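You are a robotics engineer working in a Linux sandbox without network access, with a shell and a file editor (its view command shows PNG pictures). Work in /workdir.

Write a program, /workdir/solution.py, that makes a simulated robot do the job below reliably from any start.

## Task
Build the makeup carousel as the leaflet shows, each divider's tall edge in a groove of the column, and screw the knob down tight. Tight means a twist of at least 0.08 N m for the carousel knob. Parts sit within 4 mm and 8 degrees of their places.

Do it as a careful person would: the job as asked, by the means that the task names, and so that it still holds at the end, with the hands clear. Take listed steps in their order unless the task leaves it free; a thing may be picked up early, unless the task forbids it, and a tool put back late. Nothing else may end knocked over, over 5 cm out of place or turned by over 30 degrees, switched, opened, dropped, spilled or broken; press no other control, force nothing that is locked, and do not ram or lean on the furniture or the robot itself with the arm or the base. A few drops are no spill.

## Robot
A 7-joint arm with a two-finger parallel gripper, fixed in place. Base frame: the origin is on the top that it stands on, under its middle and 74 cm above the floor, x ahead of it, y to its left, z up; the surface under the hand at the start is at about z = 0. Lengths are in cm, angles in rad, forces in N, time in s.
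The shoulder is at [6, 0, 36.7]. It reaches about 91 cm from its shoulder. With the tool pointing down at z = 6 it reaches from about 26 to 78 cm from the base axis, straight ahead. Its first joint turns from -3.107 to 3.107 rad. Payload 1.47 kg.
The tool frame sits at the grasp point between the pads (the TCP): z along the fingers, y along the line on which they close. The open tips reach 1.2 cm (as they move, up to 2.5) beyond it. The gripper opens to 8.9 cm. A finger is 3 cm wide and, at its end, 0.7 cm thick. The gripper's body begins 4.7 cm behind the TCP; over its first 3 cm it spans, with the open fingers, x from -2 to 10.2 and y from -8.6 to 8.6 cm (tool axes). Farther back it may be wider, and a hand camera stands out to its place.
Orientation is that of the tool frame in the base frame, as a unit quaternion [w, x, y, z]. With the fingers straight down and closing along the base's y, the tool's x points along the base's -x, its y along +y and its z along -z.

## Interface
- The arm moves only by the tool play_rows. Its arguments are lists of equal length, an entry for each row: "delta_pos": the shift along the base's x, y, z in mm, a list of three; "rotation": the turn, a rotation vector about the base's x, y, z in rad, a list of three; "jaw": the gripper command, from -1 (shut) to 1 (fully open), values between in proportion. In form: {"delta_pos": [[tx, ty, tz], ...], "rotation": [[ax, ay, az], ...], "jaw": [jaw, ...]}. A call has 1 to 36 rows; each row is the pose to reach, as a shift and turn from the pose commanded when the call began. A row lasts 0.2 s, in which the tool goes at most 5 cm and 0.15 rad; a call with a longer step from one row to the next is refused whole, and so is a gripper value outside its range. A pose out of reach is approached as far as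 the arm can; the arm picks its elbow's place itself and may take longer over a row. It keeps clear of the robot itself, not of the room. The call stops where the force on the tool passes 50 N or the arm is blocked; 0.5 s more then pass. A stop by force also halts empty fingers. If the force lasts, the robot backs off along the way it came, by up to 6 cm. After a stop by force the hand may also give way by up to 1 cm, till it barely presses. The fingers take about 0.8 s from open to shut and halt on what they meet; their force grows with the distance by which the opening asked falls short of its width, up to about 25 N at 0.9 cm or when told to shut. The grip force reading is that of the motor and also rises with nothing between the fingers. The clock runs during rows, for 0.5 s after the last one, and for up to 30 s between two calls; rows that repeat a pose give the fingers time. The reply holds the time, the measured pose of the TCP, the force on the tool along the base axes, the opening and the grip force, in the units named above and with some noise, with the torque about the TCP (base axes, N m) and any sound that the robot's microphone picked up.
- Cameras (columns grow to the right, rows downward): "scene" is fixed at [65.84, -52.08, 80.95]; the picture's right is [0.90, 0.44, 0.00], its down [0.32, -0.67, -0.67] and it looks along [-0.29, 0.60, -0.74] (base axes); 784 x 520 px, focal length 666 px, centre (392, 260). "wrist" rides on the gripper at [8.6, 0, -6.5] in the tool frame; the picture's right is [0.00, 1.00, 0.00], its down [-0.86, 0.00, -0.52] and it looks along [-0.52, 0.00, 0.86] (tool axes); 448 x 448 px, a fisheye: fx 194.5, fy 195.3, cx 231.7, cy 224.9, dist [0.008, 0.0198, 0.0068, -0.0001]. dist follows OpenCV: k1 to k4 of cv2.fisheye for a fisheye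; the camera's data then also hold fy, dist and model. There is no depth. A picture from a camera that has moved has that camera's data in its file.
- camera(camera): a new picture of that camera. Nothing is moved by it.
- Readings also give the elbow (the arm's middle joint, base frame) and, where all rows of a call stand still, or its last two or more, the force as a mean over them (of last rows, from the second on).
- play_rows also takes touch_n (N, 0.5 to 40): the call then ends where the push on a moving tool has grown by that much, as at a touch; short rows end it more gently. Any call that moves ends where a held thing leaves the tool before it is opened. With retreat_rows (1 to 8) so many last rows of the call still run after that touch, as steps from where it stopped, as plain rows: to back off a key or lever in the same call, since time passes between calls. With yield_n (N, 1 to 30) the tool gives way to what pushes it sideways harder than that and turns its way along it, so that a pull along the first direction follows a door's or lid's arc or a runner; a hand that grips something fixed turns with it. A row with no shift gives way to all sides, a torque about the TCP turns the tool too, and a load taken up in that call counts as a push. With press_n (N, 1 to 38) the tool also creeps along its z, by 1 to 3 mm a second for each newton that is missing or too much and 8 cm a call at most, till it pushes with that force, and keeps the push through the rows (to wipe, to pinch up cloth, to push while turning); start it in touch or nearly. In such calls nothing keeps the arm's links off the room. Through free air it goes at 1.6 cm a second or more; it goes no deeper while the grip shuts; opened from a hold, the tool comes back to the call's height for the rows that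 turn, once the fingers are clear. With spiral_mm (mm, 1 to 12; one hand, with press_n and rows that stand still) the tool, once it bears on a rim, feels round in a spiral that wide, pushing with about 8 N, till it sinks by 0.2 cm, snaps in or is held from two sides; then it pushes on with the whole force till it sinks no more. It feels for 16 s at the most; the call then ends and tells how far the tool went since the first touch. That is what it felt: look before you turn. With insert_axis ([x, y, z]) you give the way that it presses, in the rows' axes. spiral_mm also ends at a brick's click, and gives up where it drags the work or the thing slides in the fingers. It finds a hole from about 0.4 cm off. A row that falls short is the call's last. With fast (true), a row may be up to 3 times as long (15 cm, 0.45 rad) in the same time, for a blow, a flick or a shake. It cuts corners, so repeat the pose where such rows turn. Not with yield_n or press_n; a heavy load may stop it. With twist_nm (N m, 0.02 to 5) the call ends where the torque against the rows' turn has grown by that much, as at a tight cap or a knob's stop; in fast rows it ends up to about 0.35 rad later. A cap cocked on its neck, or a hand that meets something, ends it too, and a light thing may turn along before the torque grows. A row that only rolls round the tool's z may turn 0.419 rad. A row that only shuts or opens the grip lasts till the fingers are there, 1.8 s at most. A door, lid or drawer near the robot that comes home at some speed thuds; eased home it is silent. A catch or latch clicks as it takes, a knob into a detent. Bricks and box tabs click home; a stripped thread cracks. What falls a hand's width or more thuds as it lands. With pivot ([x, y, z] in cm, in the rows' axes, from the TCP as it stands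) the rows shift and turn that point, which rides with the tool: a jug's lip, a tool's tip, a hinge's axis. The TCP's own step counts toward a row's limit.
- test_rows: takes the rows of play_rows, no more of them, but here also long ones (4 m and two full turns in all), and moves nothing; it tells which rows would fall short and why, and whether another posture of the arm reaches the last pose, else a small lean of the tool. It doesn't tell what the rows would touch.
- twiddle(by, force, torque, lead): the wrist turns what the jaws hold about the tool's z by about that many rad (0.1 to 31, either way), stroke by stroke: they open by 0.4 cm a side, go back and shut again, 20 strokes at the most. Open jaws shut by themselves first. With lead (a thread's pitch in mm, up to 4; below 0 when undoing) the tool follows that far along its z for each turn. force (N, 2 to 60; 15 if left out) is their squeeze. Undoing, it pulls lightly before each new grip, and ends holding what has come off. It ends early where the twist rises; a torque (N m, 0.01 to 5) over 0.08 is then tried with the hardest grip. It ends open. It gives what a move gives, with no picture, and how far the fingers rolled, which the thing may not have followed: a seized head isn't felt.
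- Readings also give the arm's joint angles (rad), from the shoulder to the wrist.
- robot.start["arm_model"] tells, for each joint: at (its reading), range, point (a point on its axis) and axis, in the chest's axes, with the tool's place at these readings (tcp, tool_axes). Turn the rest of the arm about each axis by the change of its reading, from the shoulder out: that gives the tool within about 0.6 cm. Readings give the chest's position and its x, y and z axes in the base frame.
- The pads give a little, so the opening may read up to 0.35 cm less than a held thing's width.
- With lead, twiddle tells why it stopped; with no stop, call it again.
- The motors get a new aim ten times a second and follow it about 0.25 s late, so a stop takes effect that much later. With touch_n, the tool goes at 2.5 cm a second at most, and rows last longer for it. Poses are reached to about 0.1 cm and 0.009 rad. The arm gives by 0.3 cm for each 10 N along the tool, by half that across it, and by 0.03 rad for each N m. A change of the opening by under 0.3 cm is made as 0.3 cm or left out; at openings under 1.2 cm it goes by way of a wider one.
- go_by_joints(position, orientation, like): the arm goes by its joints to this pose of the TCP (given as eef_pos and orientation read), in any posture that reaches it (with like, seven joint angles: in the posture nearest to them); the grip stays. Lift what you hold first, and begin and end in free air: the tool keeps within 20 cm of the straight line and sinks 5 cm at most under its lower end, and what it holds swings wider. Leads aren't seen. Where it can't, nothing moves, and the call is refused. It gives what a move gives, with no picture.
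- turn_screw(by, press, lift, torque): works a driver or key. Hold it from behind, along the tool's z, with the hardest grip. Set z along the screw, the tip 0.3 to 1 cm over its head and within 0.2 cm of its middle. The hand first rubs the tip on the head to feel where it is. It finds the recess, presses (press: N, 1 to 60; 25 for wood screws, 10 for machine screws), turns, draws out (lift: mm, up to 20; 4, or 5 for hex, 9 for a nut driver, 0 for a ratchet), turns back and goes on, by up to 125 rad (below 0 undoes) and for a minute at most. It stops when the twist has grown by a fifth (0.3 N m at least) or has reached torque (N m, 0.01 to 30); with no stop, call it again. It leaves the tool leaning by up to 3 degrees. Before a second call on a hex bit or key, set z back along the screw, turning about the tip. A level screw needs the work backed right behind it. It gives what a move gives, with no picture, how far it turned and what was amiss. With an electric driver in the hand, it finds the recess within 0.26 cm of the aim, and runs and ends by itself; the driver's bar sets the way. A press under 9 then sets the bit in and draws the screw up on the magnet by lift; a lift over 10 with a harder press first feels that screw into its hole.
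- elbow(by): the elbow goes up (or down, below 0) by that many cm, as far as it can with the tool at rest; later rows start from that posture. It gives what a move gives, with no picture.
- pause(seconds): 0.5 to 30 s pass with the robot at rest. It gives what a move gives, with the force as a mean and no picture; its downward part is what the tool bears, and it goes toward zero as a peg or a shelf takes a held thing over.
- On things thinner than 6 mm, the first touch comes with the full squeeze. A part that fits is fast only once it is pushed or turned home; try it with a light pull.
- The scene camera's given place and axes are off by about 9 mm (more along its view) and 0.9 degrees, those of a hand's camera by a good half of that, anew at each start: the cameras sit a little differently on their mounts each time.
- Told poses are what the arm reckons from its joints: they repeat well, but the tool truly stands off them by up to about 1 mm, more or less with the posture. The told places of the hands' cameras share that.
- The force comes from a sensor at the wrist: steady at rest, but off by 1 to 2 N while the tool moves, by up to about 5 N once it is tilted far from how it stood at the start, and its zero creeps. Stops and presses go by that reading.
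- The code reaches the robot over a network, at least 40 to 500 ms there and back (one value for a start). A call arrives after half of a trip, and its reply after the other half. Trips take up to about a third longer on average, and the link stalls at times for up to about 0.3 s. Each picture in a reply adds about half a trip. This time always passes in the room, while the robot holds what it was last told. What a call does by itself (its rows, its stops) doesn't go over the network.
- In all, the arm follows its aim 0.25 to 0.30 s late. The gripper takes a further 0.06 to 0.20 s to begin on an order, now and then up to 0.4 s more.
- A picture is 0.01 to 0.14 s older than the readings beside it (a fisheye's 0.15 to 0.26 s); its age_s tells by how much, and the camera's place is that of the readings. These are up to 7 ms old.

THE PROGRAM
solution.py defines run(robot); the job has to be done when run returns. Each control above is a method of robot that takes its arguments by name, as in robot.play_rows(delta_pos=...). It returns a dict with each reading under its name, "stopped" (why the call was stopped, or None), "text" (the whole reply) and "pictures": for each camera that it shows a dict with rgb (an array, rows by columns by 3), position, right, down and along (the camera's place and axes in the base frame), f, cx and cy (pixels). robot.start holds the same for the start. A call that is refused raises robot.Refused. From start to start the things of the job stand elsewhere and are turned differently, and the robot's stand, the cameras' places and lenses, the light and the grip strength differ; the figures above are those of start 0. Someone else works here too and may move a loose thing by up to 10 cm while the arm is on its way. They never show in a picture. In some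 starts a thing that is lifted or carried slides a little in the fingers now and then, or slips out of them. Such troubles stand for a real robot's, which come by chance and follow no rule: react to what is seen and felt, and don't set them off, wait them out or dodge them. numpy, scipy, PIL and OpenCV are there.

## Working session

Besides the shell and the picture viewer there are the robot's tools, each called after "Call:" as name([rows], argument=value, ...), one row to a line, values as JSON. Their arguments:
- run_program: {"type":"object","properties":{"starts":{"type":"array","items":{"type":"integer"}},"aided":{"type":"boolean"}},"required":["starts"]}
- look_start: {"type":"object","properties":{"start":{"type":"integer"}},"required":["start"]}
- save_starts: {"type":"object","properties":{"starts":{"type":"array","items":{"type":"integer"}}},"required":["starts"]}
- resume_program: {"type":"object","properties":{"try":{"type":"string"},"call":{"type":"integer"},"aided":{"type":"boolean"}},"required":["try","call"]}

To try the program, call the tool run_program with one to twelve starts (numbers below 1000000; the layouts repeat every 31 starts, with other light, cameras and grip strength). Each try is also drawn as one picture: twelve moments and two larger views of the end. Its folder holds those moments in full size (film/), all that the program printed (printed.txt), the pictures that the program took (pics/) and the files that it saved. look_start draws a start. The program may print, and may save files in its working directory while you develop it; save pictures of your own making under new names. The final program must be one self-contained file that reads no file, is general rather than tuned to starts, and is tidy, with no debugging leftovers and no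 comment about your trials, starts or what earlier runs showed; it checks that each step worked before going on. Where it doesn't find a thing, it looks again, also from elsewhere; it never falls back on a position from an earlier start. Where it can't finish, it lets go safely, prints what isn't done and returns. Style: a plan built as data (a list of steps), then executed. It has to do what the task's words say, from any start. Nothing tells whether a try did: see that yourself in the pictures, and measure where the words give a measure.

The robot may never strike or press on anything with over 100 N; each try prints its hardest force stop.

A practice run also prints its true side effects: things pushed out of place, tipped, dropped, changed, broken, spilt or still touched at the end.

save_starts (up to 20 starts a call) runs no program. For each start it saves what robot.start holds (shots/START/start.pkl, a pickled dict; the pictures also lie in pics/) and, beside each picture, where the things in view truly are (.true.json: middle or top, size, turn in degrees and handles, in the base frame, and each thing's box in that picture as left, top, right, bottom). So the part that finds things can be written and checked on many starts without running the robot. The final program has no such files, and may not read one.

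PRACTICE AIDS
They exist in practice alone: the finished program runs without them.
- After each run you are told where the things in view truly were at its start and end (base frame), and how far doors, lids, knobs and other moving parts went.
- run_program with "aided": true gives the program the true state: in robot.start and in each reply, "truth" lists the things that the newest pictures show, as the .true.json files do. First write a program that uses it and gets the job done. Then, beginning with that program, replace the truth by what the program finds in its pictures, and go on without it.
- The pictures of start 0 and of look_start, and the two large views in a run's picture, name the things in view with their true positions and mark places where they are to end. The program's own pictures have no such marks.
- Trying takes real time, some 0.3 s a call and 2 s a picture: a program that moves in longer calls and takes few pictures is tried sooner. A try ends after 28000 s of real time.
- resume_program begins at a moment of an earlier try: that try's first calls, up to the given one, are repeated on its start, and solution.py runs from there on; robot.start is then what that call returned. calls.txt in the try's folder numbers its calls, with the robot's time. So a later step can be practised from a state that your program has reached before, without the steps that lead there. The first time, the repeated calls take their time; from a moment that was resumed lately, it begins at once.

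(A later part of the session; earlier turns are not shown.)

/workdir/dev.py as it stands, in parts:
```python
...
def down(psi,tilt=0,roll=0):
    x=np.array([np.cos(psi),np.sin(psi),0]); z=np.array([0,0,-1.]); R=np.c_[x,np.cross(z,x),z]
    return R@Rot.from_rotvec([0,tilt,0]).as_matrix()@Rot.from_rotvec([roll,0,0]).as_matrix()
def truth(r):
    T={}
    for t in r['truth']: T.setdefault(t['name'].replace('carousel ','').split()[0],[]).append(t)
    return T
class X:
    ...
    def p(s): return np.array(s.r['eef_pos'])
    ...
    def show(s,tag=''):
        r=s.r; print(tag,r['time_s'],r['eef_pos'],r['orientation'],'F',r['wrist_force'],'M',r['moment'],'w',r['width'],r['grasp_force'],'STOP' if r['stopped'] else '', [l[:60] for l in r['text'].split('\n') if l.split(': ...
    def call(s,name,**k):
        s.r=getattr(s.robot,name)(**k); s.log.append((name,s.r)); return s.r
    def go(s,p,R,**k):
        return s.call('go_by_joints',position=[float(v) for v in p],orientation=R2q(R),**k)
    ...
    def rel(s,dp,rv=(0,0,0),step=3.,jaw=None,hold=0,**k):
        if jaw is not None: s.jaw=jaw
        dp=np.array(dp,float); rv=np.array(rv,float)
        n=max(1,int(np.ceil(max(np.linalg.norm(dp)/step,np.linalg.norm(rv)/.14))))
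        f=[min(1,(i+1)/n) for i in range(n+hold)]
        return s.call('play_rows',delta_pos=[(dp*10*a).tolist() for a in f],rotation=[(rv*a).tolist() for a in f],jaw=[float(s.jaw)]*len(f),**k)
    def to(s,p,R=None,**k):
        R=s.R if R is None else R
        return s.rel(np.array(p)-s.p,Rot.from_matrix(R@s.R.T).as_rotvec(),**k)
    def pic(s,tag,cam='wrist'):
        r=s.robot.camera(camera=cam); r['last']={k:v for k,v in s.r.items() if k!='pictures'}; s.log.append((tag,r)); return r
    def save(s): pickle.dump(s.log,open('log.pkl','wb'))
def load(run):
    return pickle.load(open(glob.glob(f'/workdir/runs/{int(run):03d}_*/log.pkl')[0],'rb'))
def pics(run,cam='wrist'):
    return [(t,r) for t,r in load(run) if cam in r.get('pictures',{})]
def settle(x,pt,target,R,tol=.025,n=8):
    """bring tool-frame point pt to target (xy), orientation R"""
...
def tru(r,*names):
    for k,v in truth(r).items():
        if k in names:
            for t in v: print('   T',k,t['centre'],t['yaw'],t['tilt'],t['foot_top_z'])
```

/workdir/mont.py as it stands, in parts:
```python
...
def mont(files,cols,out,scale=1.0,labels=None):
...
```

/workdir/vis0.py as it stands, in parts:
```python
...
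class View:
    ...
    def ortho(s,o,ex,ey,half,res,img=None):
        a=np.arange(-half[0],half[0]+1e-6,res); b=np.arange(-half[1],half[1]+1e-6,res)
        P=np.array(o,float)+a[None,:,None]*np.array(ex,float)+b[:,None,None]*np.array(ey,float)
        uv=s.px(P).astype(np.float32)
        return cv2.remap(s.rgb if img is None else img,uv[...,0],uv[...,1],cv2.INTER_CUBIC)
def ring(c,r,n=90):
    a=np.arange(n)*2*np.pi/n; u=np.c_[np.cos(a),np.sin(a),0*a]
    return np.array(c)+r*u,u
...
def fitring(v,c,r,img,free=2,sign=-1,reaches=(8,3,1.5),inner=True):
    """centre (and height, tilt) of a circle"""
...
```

```bash
cd /workdir
cat > solution.py <<'E'
import sys; sys.path.insert(0,'/workdir')
from dev import *; from vis0 import *
fix=np.load('/workdir/tmp/fix0.npy')
def run(robot):
    x=X(robot); x.jaw=-1
    def look(tag,*names):
        r=x.pic(tag); tru(r,*names); return View(r['pictures']['wrist'],fix)
    try:
        x.rel([0,0,0],hold=1)
        c=np.array([45.2,10.76,3.772])
        for k,(da,src) in enumerate(((0,None),(-2*np.pi/3,[47.25,-13.92,0]),(-2*np.pi/3*1-2*np.pi/3,[51.3,-16.85,0]))):
            a=3.772+da
            if k:
                b=np.radians(-126); u=np.array([np.cos(b),np.sin(b),0]); R=down(b+np.pi); g=np.array(src)-u*.5
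                x.go(g+[0,0,20],R); x.to(g+[0,0,14],R); x.to(g+[0,0,9.7],R,touch_n=3,hold=1); x.rel([0,0,0],jaw=-1,hold=2); x.show('grip')
                x.rel([0,0,3],step=.5); x.rel([0,0,13])
                u=np.array([np.cos(a),np.sin(a),0]); R=down(a+np.pi)
                x.go(np.r_[c[:2],26]+u*5,R); x.to(np.r_[c[:2],22]+u*5,R,hold=2)
            v=look('top'); c,q=fit(v,coltop,[c[0],c[1],a]); a=c[2]; print(c,q)
            u=np.array([np.cos(a),np.sin(a),0]); R=down(a+np.pi); n=R[:,1]
            h=np.array([3.6,0,9.1]); tgt=np.array([c[0],c[1],12.5])+u*1.25
            settle(x,h,tgt,R,tol=.025,n=12)
            def sh(t): e=x.p+x.R@h-np.r_[c[:2],0]; print(t,'r',round(e@u,2),'lat',round(e@n,2),'z',round(e[2],2),bool(x.r['stopped']),np.round(x.R.T@(np.array(x.r['wrist_force'])-f0),1))
            x.rel([0,0,0],hold=2); f0=np.array(x.r['wrist_force'])
            x.rel([0,0,-1.3],step=.1,touch_n=4); sh('in')
            x.rel([0,0,-6],step=.4,touch_n=4); sh('down')
            x.rel(-u*.7,step=.04,touch_n=2); sh('push'); x.rel([0,0,0],hold=2); sh('rest')
            x.rel([0,0,-3.6],step=.15,touch_n=4); sh('seat')
            x.rel([0,0,0],jaw=-.5,hold=1); x.rel([0,0,8],hold=2); look('done','divider','grooved','large','foot')
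        x.to(np.r_[c[:2],17]-R[:,0]*8.6,R,hold=2); v=look('axis'); c,q=fit(v,coltop,c); print(c,q)
        tip=np.r_[c[:2],14.3]
        R=down(np.radians(-100)); x.go([62,-2,22],R); x.to([65,-1,12],hold=2); v=look('dish')
        d,n,e=fitring(v,[64,-7.4,2.4],6.106,v.lin[...,2],free=3); print('dish',d,n,e)
        g=d[:3]*[1,1,0]+R[:,1]*5.95
        x.to(g+[0,0,8],R); x.to(g+[0,0,3.1],R,touch_n=3,hold=1); x.show('down')
        x.rel([0,0,0],jaw=-1,hold=2); x.show('grip'); v=look('gripped')
        h0=np.array([0,-5.95,2.3]); x.rel([0,0,16],hold=3); x.show('up')
        x.to(tip+[0,0,2.3]-R@h0,R,hold=3); v=look('over','small')
        ray=v.tR.T@v.ray(dot(v,v.tp+v.tR@h0)[0]); o=v.tR.T@(v.p-v.tp); h=o+ray*(h0[1]-o[1])/ray[1]; print('hole now',h)
        h[2]=3.1
        settle(x,h,tip+[0,0,.5],R); x.rel([0,0,-3],step=.12,touch_n=3.5); x.show('seat'); look('in','small')
        x.rel([0,0,0],jaw=-.5,hold=1); x.rel([0,0,5],hold=2); x.to(np.r_[c[:2],19]-R[:,0]*8.6,R,hold=2); look('axis2','small')
        R=down(.2); k=np.array([26.9,4,0]); x.go(k+[0,0,22],R); x.to(k+[0,0,7]-R[:,0]*6,R,jaw=.2,hold=2); v=look('knob')
        k,q=fit(v,lambda y:(ring([y[0],y[1],3.3],1.2,40)[0],np.cross(ring([0,0,0],1,40)[1],[0,0,1])),k[:2]); print(k,q); k=np.r_[k,0]
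        x.to(k+[0,0,7],R); x.to(k+[0,0,3.7],R,touch_n=3,hold=1); x.rel([0,0,0],jaw=-1,hold=2); x.show('grip'); look('gripped','knob')
        x.rel([0,0,18],hold=2); x.show('up'); look('up'); h=np.array([0,0,3.7])
        x.to(tip+[0,0,3]-R@h,R); settle(x,h,tip+[0,0,.5],R); x.rel([0,0,0],hold=2); look('over','knob')
        x.rel([0,0,-2],step=.1,touch_n=4); x.show('on'); look('on','knob')
    finally: x.save()
E
```

```text
(no output)
```

Call:
resume_program(try="010_start0", call=91, aided=true)

```text
start 0: the program ran to its end; ended at 355 s after 100 calls; force stops 0; side effects: mc knob is still touched; picture: runs/012_start0/film.png
truly, at the start (base frame, cm): carousel foot middle [45.3, 10.9, 7.1], turned -115.0 degrees; large carousel dish middle [17.2, 23.2, 1.4], turned 115.0 degrees; grooved column middle [39.9, 26.1, 5.0], turned 6.0 degrees; carousel divider middle [43.2, -11.0, 5.4], turned -126.0 degrees; carousel divider middle [47.3, -13.9, 5.4], turned -126.0 degrees; carousel divider middle [51.4, -16.8, 5.4], turned -126.0 degrees; small carousel dish middle [64.1, -7.4, 1.2], turned 73.0 degrees; carousel knob middle [26.9, 4.0, 1.7], turned -142.0 degrees; slotted block middle [47.3, -13.9, 1.1], turned -36.0 degrees
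truly, at the end (base frame, cm): large carousel dish middle [45.2, 10.9, 3.2], turned 16.0 degrees; grooved column middle [45.2, 10.8, 7.2], turned 3.0 degrees; carousel divider middle [41.1, 8.0, 7.0], turned -144.0 degrees; carousel divider middle [44.8, 15.8, 7.0], turned 96.0 degrees; carousel divider middle [49.7, 8.7, 7.0], turned -26.0 degrees; small carousel dish middle [45.2, 10.8, 13.4], turned 73.0 degrees; carousel knob middle [45.3, 10.9, 15.5], turned -141.0 degrees; leaflet middle [66.3, 27.0, 13.3], turned -46.0 degrees; slotted block middle [47.3, -13.9, 1.1], turned -36.0 degrees
2]
grip 239.1 [51.59, -16.43, 9.69] [-0.001, 0.891, 0.454, 0.0] F [-0.2, -0.6, 0.1] M [0.09, -0.03, 0.0] w 0.4 22.3  ['mean force: [-0.14, -0.51, 0.11]']
[45.25803175 10.75682208 -0.45254708] 0.967391304347826
settle 6 [-0.019 -0.011 -0.008]
in r 1.29 lat -0.03 z 11.2 False [ 0.3 -0.   0. ]
down r 1.28 lat 0.01 z 5.17 False [-0.  -0.1  0.1]
push r 0.75 lat -0.03 z 5.2 True [-0.5 -0.2 -0.3]
rest r 0.75 lat -0.03 z 5.2 False [-0.1 -0.3 -0.1]
seat r 0.75 lat 0.02 z 2.22 True [-0.  -0.3 -0.2]
   T foot [45.3, 10.9, 7.1] -115.0 0 [0.0, 14.3]
   T large [45.2, 10.9, 3.2] 16.0 0 [1.8, 4.6]
   T grooved [45.2, 10.8, 7.2] 3.0 0 [2.2, 12.2]
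   T divider [41.1, 8.0, 7.0] -144.0 0 [2.2, 11.8]
   T divider [44.8, 15.9, 7.0] 96.0 0 [2.2, 11.8]
   T divider [49.7, 8.6, 7.0] -26.0 0 [2.2, 11.8]
[45.16846081 10.80265913 -0.46906164] 0.9895833333333334
dish [63.98368197 -7.42272551  2.36917251  0.          0.        ] 90 0.08913171539367237
down 297.6 [58.11, -6.34, 3.05] [-0.003, -0.645, 0.764, -0.002] F [-0.6, -0.6, 0.1] M [0.09, -0.09, -0.01] w 2.2 0.1  
grip 299.7 [58.09, -6.35, 3.06] [-0.003, -0.645, 0.764, -0.002] F [-0.3, -0.3, 0.2] M [0.09, -0.04, 0.01] w 0.56 23.9  ['mean force: [-0.38, -0.37, 0.26]']
up 303.1 [58.11, -6.36, 19.11] [-0.003, -0.645, 0.764, -0.002] F [-0.1, -0.5, -0.6] M [0.09, 0.03, -0.01] w 0.56 24.1  ['mean force: [-0.34, -0.43, -0.33]']
   T small [45.2, 10.8, 17.0] 72.0 0 [15.7, 18.2]
hole now [-1.32774559e-03 -5.95000000e+00  2.28499188e+00]
settle 0 [-0.019  0.014 -0.123]
seat 314.1 [39.34, 11.82, 15.24] [0.002, -0.643, 0.765, -0.001] F [-0.6, -0.4, 0.6] M [0.05, -0.04, -0.01] w 0.56 24.1 STOP ['stopped in row 25: the force on the tool changed by as much ']
   T small [45.3, 10.9, 13.4] 73.0 1 [12.1, 14.7]
   T small [45.3, 10.9, 13.4] 73.0 0 [12.2, 14.6]
[26.83440857  4.02931764] 0.95
grip 333.7 [26.83, 4.07, 3.75] [0.001, 0.995, 0.104, 0.004] F [0.0, -0.2, 0.9] M [0.02, -0.05, -0.01] w 2.96 25.4  ['mean force: [-0.06, -0.13, 0.64]']
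   T knob [26.9, 4.0, 1.7] -141.0 0 [0.0, 3.3]
up 336.8 [26.74, 4.09, 21.71] [0.002, 0.995, 0.104, 0.004] F [-0.3, -0.6, -0.4] M [0.1, -0.05, -0.01] w 2.96 24.9  ['mean force: [-0.73, -0.63, 0.23]']
settle 6 [ 0.007 -0.014 -0.01 ]
   T knob [45.3, 10.8, 16.4] -142.0 1 [14.8, 18.1]
on 354.5 [45.18, 10.86, 17.53] [-0.001, 0.995, 0.099, -0.001] F [0.8, 1.2, 0.2] M [0.01, -0.06, -0.01] w 2.96 24.9 STOP ['stopped in row 11: the force on the tool changed by as much ']
   T knob [45.3, 10.9, 15.5] -141.0 0 [13.8, 17.1]
```

```bash
cd /workdir; grep -v "T divider \[\(47.3\|51.4\)" runs/012_start0/printed.txt | head -42 | cut -c1-100; tail -1 runs/012_start0/calls.txt; python3 - <<'E'
from dev import *; from mont import *
P=pics(12)[-13:]
P=[p for p in P if p[0] not in('dish',)]
mont([r['pictures']['wrist']['rgb'][30:380,50:400,::-1].copy() for t,r in P],4,'tmp/m1.png',1.3,[t for t,r in P])
E
```

```text
[45.20091935 10.78626296  3.77375767] 0.9263157894736842
settle 1 [ 0.016  0.009 -0.021]
in r 1.29 lat -0.01 z 11.25 False [ 0.2 -0.1  0.3]
down r 1.32 lat 0.05 z 5.19 False [-0.  -0.1 -0. ]
push r 0.83 lat 0.02 z 5.19 True [-1.  -0.1 -0.1]
rest r 0.82 lat 0.01 z 5.2 False [-0.4 -0.  -0.3]
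seat r 0.82 lat 0.06 z 2.18 True [ 0.1  0.3 -0.7]
   T foot [45.3, 10.9, 7.1] -115.0 0 [0.0, 14.3]
   T large [45.2, 10.9, 3.2] 16.0 0 [1.8, 4.6]
   T grooved [45.4, 10.9, 7.2] 6.0 0 [2.2, 12.2]
   T divider [41.3, 7.9, 7.0] -144.0 0 [2.2, 11.8]
grip 189.7 [47.51, -13.46, 9.7] [0.001, 0.891, 0.454, 0.0] F [-0.2, -0.1, 0.4] M [0.01, -0.05, 0.0] 
[45.35603862 10.85741502  1.68472353] 0.9042553191489362
settle 3 [-0.006 -0.006 -0.025]
in r 1.27 lat -0.01 z 11.13 False [-0.1  0.5  0.1]
down r 1.26 lat 0.0 z 5.19 False [0.2 0.6 0.5]
push r 0.82 lat -0.01 z 5.2 True [-0.7  0.8 -0.2]
rest r 0.83 lat -0.01 z 5.2 False [-0.3  0.6 -0.2]
seat r 0.8 lat -0.01 z 2.18 True [-0.2  0.7 -0.7]
   T foot [45.3, 10.9, 7.1] -115.0 0 [0.0, 14.3]
   T large [45.2, 10.9, 3.2] 16.0 0 [1.8, 4.6]
   T grooved [45.3, 10.8, 7.2] 4.0 0 [2.2, 12.2]
   T divider [41.2, 7.9, 7.0] -144.0 0 [2.2, 11.8]
   T divider [44.8, 15.8, 7.0] 96.0 0 [2.2, 11.8]
grip 239.1 [51.59, -16.43, 9.69] [-0.001, 0.891, 0.454, 0.0] F [-0.2, -0.6, 0.1] M [0.09, -0.03, 0.0
[45.25803175 10.75682208 -0.45254708] 0.967391304347826
settle 6 [-0.019 -0.011 -0.008]
in r 1.29 lat -0.03 z 11.2 False [ 0.3 -0.   0. ]
down r 1.28 lat 0.01 z 5.17 False [-0.  -0.1  0.1]
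push r 0.75 lat -0.03 z 5.2 True [-0.5 -0.2 -0.3]
rest r 0.75 lat -0.03 z 5.2 False [-0.1 -0.3 -0.1]
seat r 0.75 lat 0.02 z 2.22 True [-0.  -0.3 -0.2]
   T foot [45.3, 10.9, 7.1] -115.0 0 [0.0, 14.3]
   T large [45.2, 10.9, 3.2] 16.0 0 [1.8, 4.6]
   T grooved [45.2, 10.8, 7.2] 3.0 0 [2.2, 12.2]
   T divider [41.1, 8.0, 7.0] -144.0 0 [2.2, 11.8]
   T divider [44.8, 15.9, 7.0] 96.0 0 [2.2, 11.8]
   T divider [49.7, 8.6, 7.0] -26.0 0 [2.2, 11.8]
[45.16846081 10.80265913 -0.46906164] 0.9895833333333334
dish [63.98368197 -7.42272551  2.36917251  0.          0.        ] 90 0.08913171539367237
down 297.6 [58.11, -6.34, 3.05] [-0.003, -0.645, 0.764, -0.002] F [-0.6, -0.6, 0.1] M [0.09, -0.09, 
grip 299.7 [58.09, -6.35, 3.06] [-0.003, -0.645, 0.764, -0.002] F [-0.3, -0.3, 0.2] M [0.09, -0.04, 
191 354.9 s camera
```

View /workdir/tmp/m1.png

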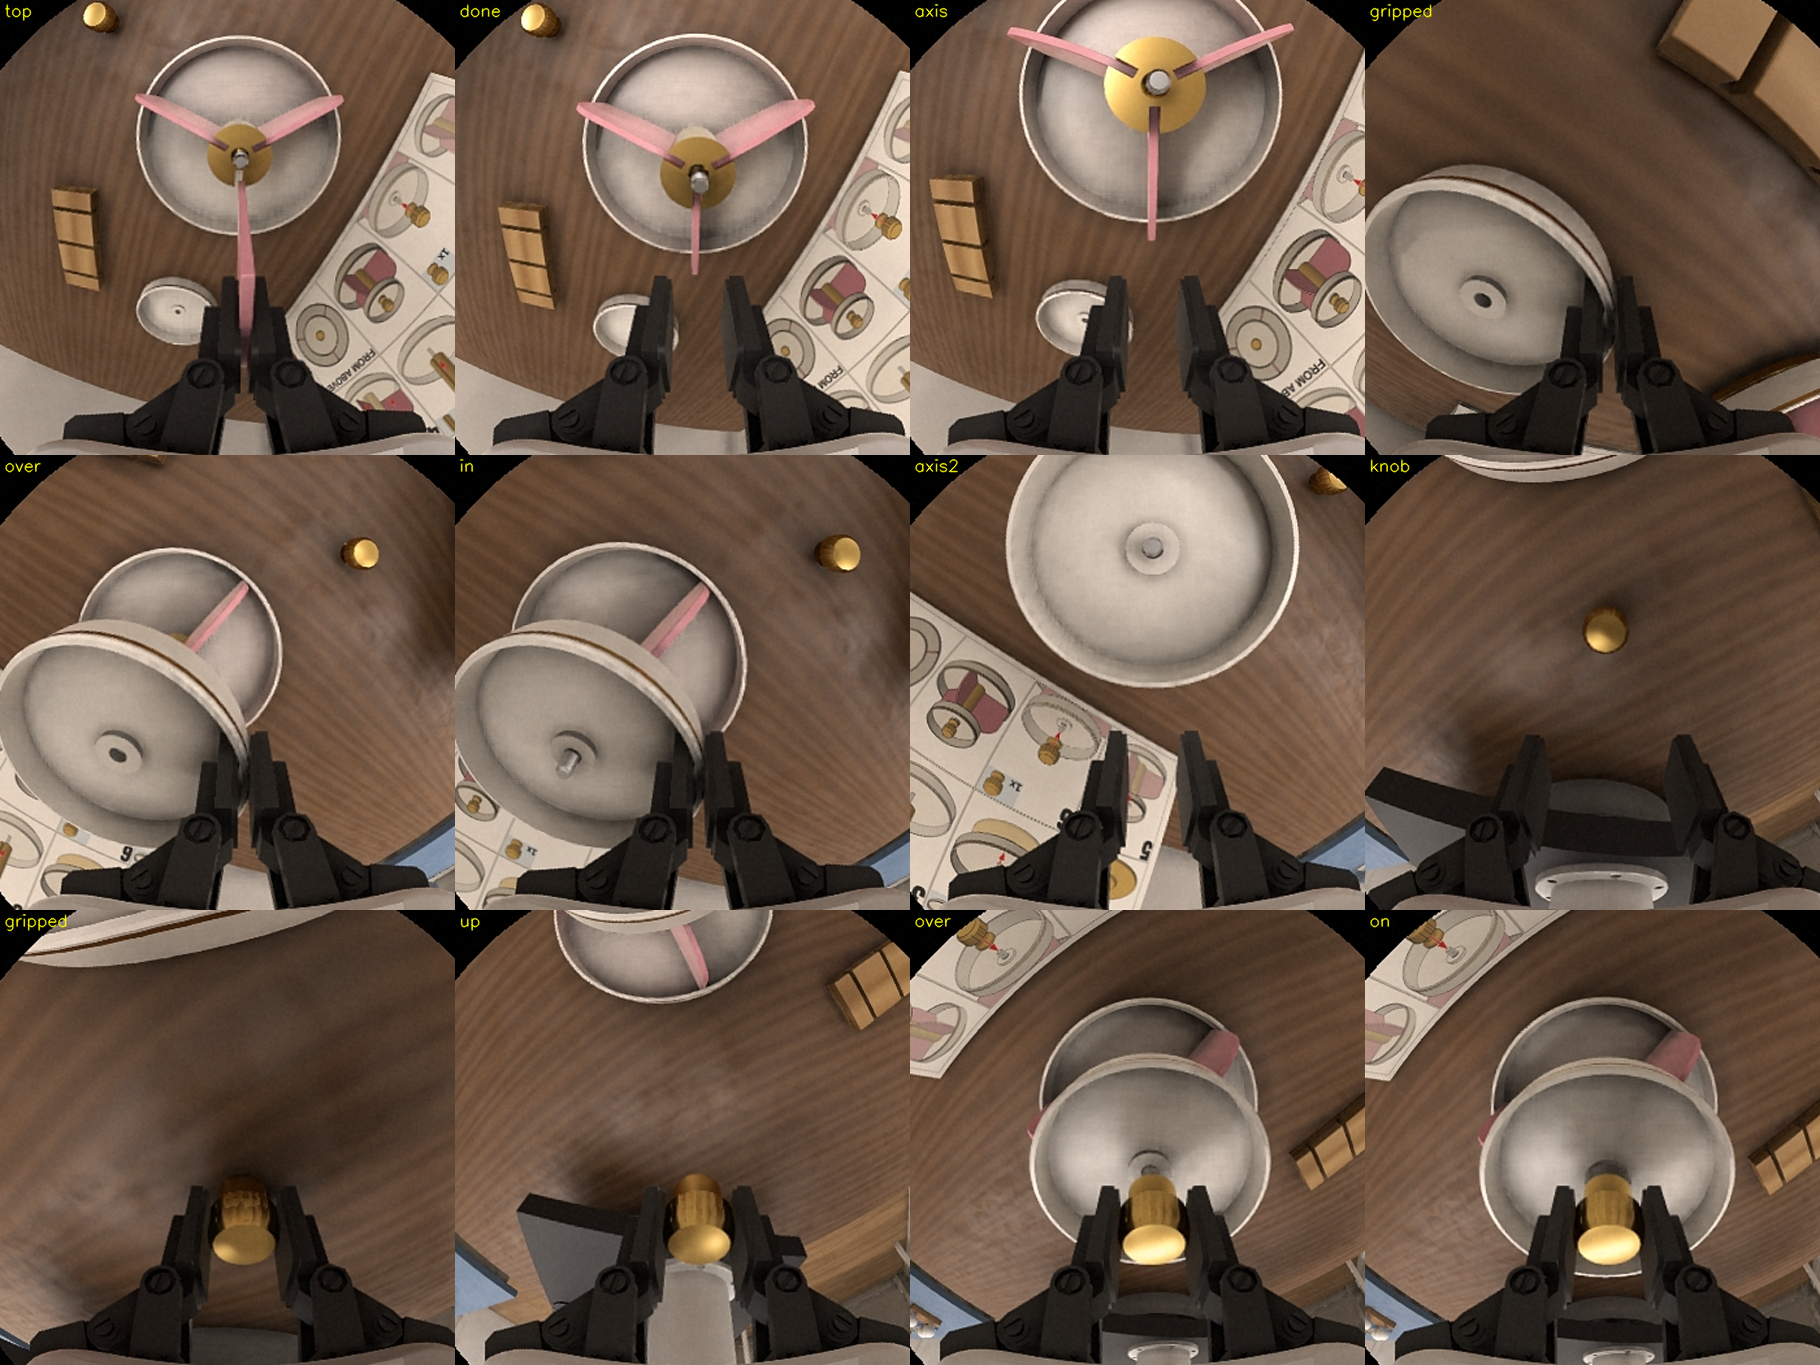

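```bash
cd /workdir
cat > solution.py <<'E'
import sys; sys.path.insert(0,'/workdir')
from dev import *; from vis0 import *
def run(robot):
    x=X(robot); x.jaw=-1
    try:
        for i in range(4):
            r=x.call('twiddle',by=20,force=15,torque=.15,lead=1.25); print(r['text'].split('joint angles')[0].replace('\n',' | '),r['text'].split('\n')[-1],r['stopped'],[k for k in r if k not in robot.start]); tru(x.pic('t'),'knob','large','small','grooved','foot')
    finally: x.save()
E
```

```text
(no output)
```

Call:
resume_program(try="012_start0", call=191, aided=true)

```text
start 0: the program ran to its end; ended at 527 s after 8 calls; force stops 0; side effects: none; picture: runs/013_start0/film.png
truly, at the start (base frame, cm): carousel foot middle [45.3, 10.9, 7.1], turned -115.0 degrees; large carousel dish middle [17.2, 23.2, 1.4], turned 115.0 degrees; grooved column middle [39.9, 26.1, 5.0], turned 6.0 degrees; carousel divider middle [43.2, -11.0, 5.4], turned -126.0 degrees; carousel divider middle [47.3, -13.9, 5.4], turned -126.0 degrees; carousel divider middle [51.4, -16.8, 5.4], turned -126.0 degrees; small carousel dish middle [64.1, -7.4, 1.2], turned 73.0 degrees; carousel knob middle [26.9, 4.0, 1.7], turned -142.0 degrees; slotted block middle [47.3, -13.9, 1.1], turned -36.0 degrees
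truly, at the end (base frame, cm): large carousel dish middle [45.2, 10.9, 3.2], turned 15.0 degrees; grooved column middle [45.2, 10.9, 7.2], turned 2.0 degrees; carousel divider middle [41.0, 8.0, 7.0], turned -144.0 degrees; carousel divider middle [44.8, 15.9, 7.0], turned 95.0 degrees; carousel divider middle [49.6, 8.6, 7.0], turned -26.0 degrees; small carousel dish middle [45.2, 10.9, 13.4], turned 72.0 degrees; carousel knob middle [45.2, 10.9, 14.7], turned -139.0 degrees; leaflet middle [66.3, 27.0, 13.3], turned -46.0 degrees; slotted block middle [47.3, -13.9, 1.1], turned -36.0 degrees
time_s: 417.0 | eef_pos: [45.22, 10.86, 17.12] | orientation: [0.002, 0.711, -0.703, -0.007] | wrist_force: [-0.4, -0.5, 0.1] | mean force: [0.05, -0.52, -0.53] | moment: [0.09, -0.06, -0.01] | width: 4.44 | grasp_force: 0.1 |  strokes: 7 None ['mean force', 'fingers rolled', 'strokes']
   T foot [45.3, 10.9, 7.1] -115.0 0 [0.0, 14.3]
   T large [45.2, 10.9, 3.2] 16.0 0 [1.8, 4.6]
   T grooved [45.2, 10.8, 7.2] 3.0 0 [2.2, 12.2]
   T small [45.2, 10.8, 13.4] 73.0 0 [12.2, 14.6]
   T knob [45.3, 10.9, 15.1] -61.0 0 [13.5, 16.8]
time_s: 479.0 | eef_pos: [45.17, 10.82, 16.77] | orientation: [-0.005, -0.42, 0.907, 0.005] | wrist_force: [-0.2, -0.5, 0.0] | mean force: [0.28, -0.43, -0.04] | moment: [0.09, -0.03, -0.01] | width: 4.4 | grasp_force: 0.2 |  strokes: 6 None ['mean force', 'fingers rolled', 'strokes']
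   T foot [45.3, 10.9, 7.1] -115.0 0 [0.0, 14.3]
   T large [45.2, 10.9, 3.2] 16.0 0 [1.8, 4.6]
   T grooved [45.2, 10.8, 7.2] 3.0 0 [2.2, 12.2]
   T small [45.2, 10.8, 13.4] 73.0 0 [12.2, 14.6]
   T knob [45.3, 10.9, 14.8] 81.0 0 [13.2, 16.5]
time_s: 513.6 | eef_pos: [45.19, 10.89, 16.66] | orientation: [-0.007, 0.868, 0.496, -0.007] | wrist_force: [-0.3, -0.6, 0.4] | mean force: [-0.29, -0.45, 0.37] | moment: [0.09, -0.05, -0.01] | width: 4.44 | grasp_force: 0.0 |  stopped: the twist at the wrist rose to the torque asked for the twist at the wrist rose to the torque asked for ['mean force', 'fingers rolled', 'strokes']
   T foot [45.2, 10.9, 7.1] -116.0 0 [0.0, 14.3]
   T large [45.2, 10.9, 3.2] 15.0 0 [1.8, 4.6]
   T grooved [45.2, 10.9, 7.2] 2.0 0 [2.2, 12.2]
   T small [45.2, 10.9, 13.4] 72.0 0 [12.2, 14.6]
   T knob [45.2, 10.9, 14.7] -139.0 0 [13.1, 16.4]
time_s: 526.4 | eef_pos: [45.2, 10.9, 16.65] | orientation: [-0.006, 0.903, 0.43, -0.005] | wrist_force: [-0.5, 0.1, -0.1] | mean force: [-0.56, 0.12, 0.01] | moment: [0.0, -0.09, -0.01] | width: 4.4 | grasp_force: 0.1 |  stopped: the twist at the wrist rose to the torque asked for the twist at the wrist rose to the torque asked for ['mean force', 'fingers rolled', 'strokes']
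   T foot [45.2, 10.9, 7.1] -116.0 0 [0.0, 14.3]
   T large [45.2, 10.9, 3.2] 15.0 0 [1.8, 4.6]
   T grooved [45.2, 10.9, 7.2] 2.0 0 [2.2, 12.2]
   T small [45.2, 10.9, 13.4] 72.0 0 [12.2, 14.6]
   T knob [45.2, 10.9, 14.7] -139.0 0 [13.1, 16.4]
```

```bash
cd /workdir
cat > t2.py <<'E'
from dev import *; from vis0 import *; from mont import *
o=[];L=(2,5,6,8,13,21,22,25,28,29,10,3)
for s in L:
    d=pickle.load(open(f'shots/{s}/start.pkl','rb')); v=View(d['pictures']['scene'])
    im=np.ascontiguousarray(v.ortho([40,0,0],[1,0,0],[0,-1,0],(80,90),.35)[:,:,::-1])
    f=lambda p:(int((p[0]+40)/.35),int((90-p[1])/.35))
    for r in (25,50,72): cv2.circle(im,f((6,0)),int(r/.35),(0,255,0),1)
    cv2.circle(im,f(d['eef_pos']),4,(0,0,255),-1); cv2.circle(im,f(v.on([392,260],0)),4,(255,0,0),-1)
    for c in('scene','wrist'):
      for t in json.load(open(f'shots/{s}/pics/000_{c}.true.json'))['things']:
        if t['name']=='leaflet':
            a=np.radians(t['yaw']); u=np.array([np.cos(a),np.sin(a)]); n=np.array([-u[1],u[0]]); c=np.array(t['centre'][:2])
            cv2.polylines(im,[np.array([f(c+u*21*i+n*9.65*j) for i,j in((1,1),(1,-1),(-1,-1),(-1,1))])],True,(0,255,255))
    o.append(im)
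mont(o,4,'tmp/m1.png',1,L)
E
python3 t2.py
```

```text
(no output)
```

View /workdir/tmp/m1.png

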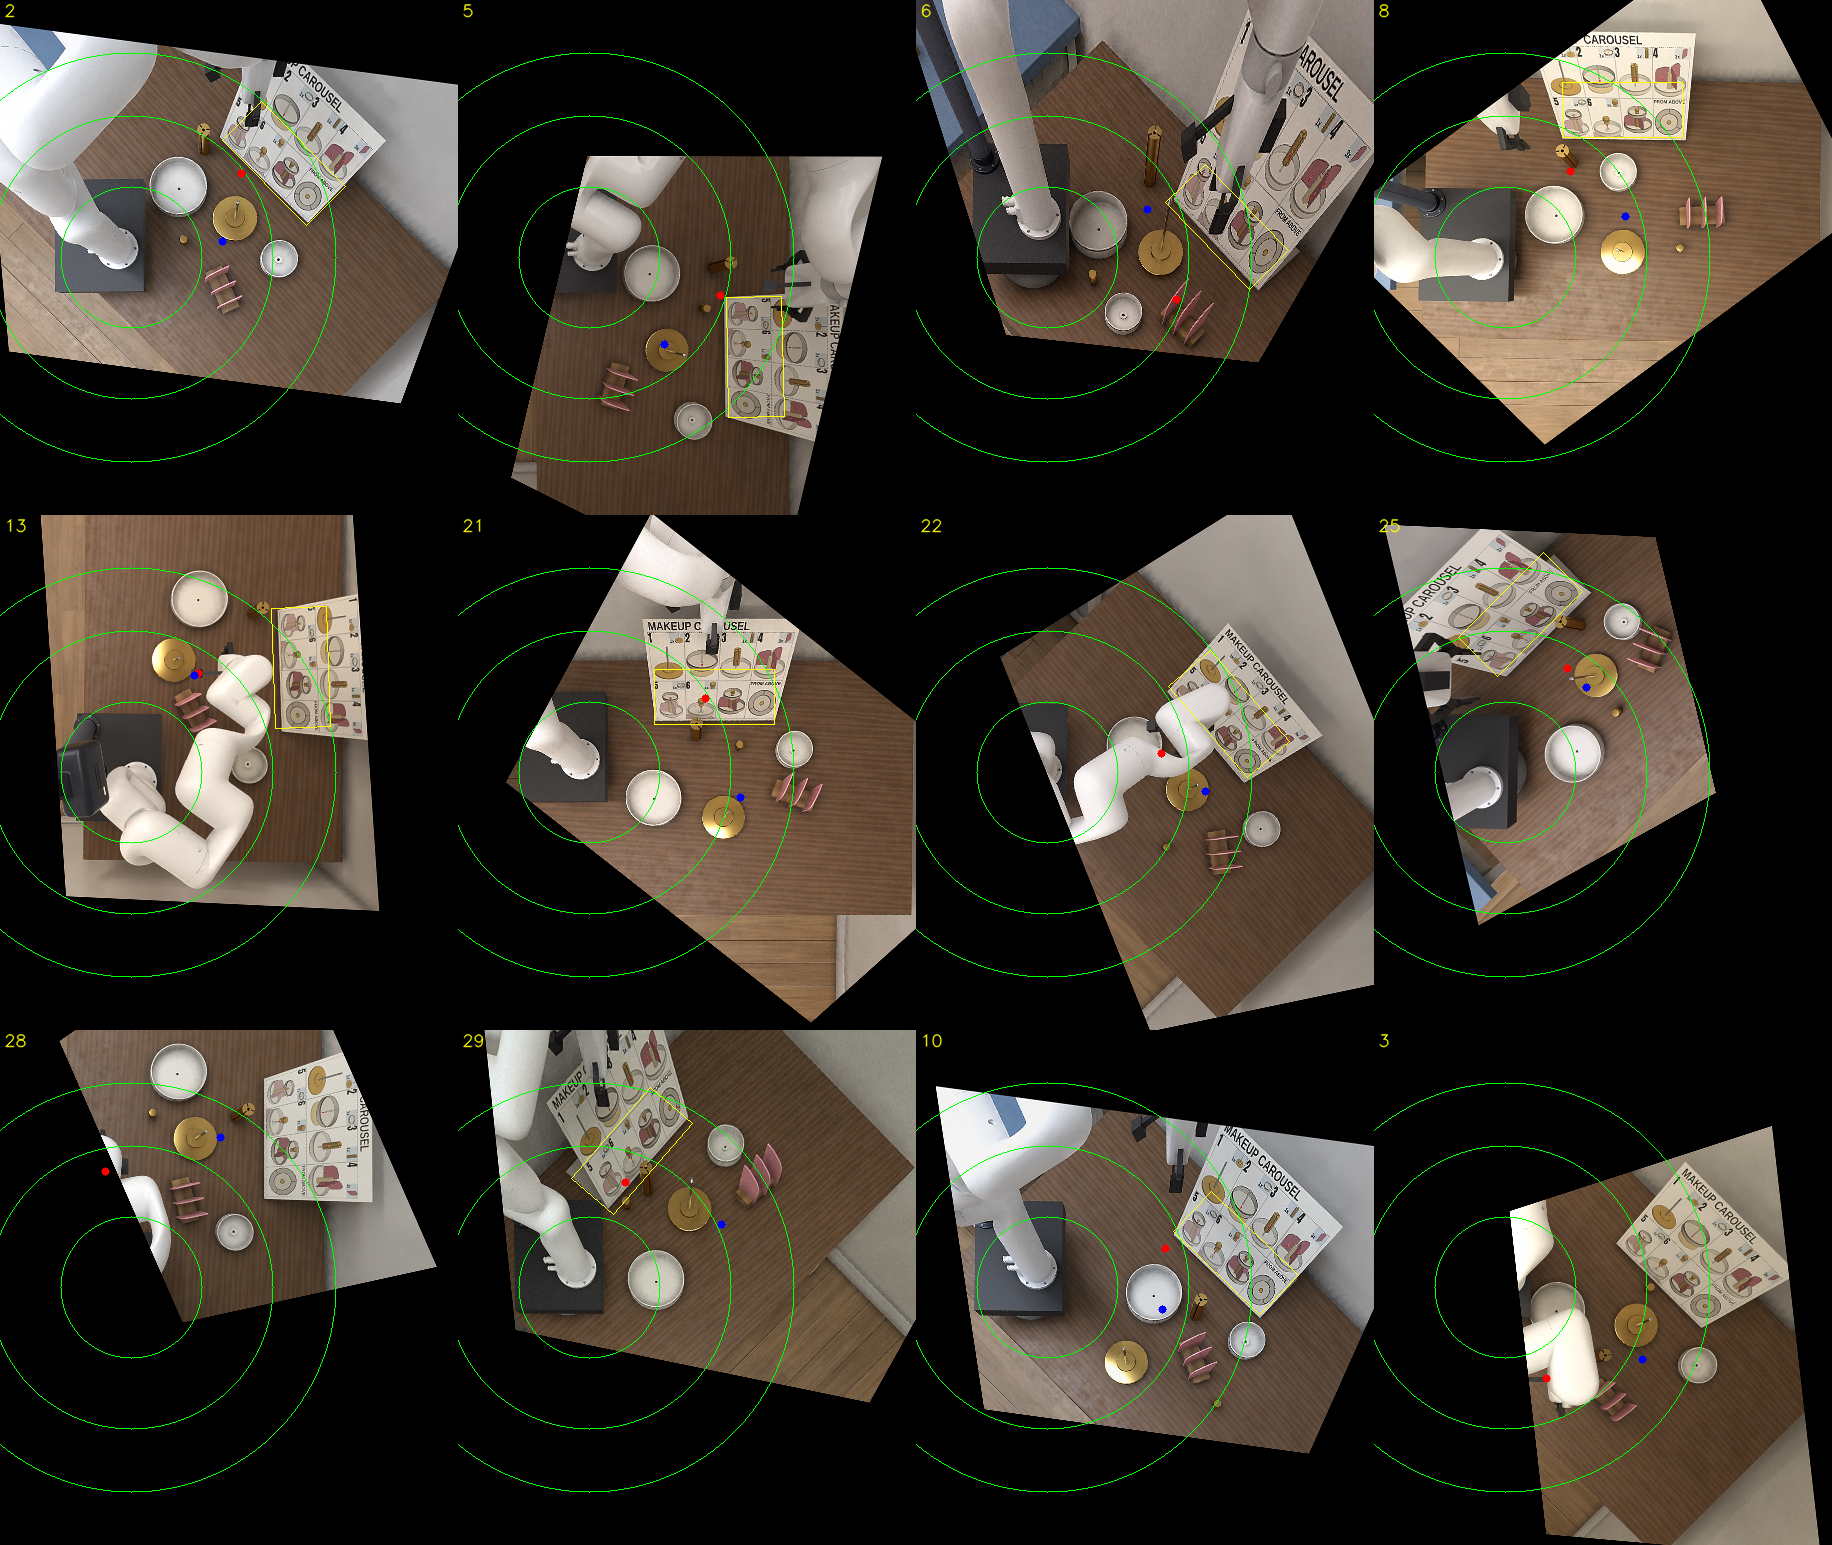

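```bash
cd /workdir
mkdir -p src; cat > solution.py <<'E'
import sys; sys.path.insert(0,'/workdir')
from dev import *; from vis0 import *
S=np.array([6,0,0.])
def polar(p): return np.hypot(p[0]-6,p[1]),np.arctan2(p[1],p[0]-6)
def run(robot):
    x=X(robot)
    try:
        A=View(robot.start['pictures']['scene']).on([392,260],0); r,b=polar(A); r=np.clip(r,36,50)
        A=S+[r*np.cos(b),r*np.sin(b),40]
        x.to([x.p[0],x.p[1],40]); r0,b0=polar(x.p)
        x.to(A,Rot.from_rotvec([0,0,b-b0]).as_matrix()@x.R); x.show('A')
        for tw in (2.1,0,-2.1):
            R=down(b+tw); p=A+R[:,0]*4
            if tw>2: x.go(p,R,like=[b,0,0,2,0,1.2,-tw]); print(x.r['joint angles']); x.rel([0,0,0],hold=1)
            else: x.to(p,R,hold=2)
            x.pic('survey')
        x.pic('scene','scene')
        T={}
        for t,r in x.log:
            if 'truth' in r: T.update(truth(r))
        f=np.array(T['foot'][0]['centre'])*[1,1,0]; b=polar(f)[1]
        for tw,z,off in ((-2.1,19,7),(0,19,7),(2.1,19,7),(1,30,2),(-1,30,12)):
            R=down(b+tw); p=f+[0,0,z]-R[:,0]*off
            if tw==-2.1: x.to([p[0],p[1],40],R)
            x.to(p,R,hold=2); x.pic('cal'); x.show()
        x.rel([0,0,0],jaw=-1); x.pic('shut')
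    finally: x.save()
E
```

```text
(no output)
```

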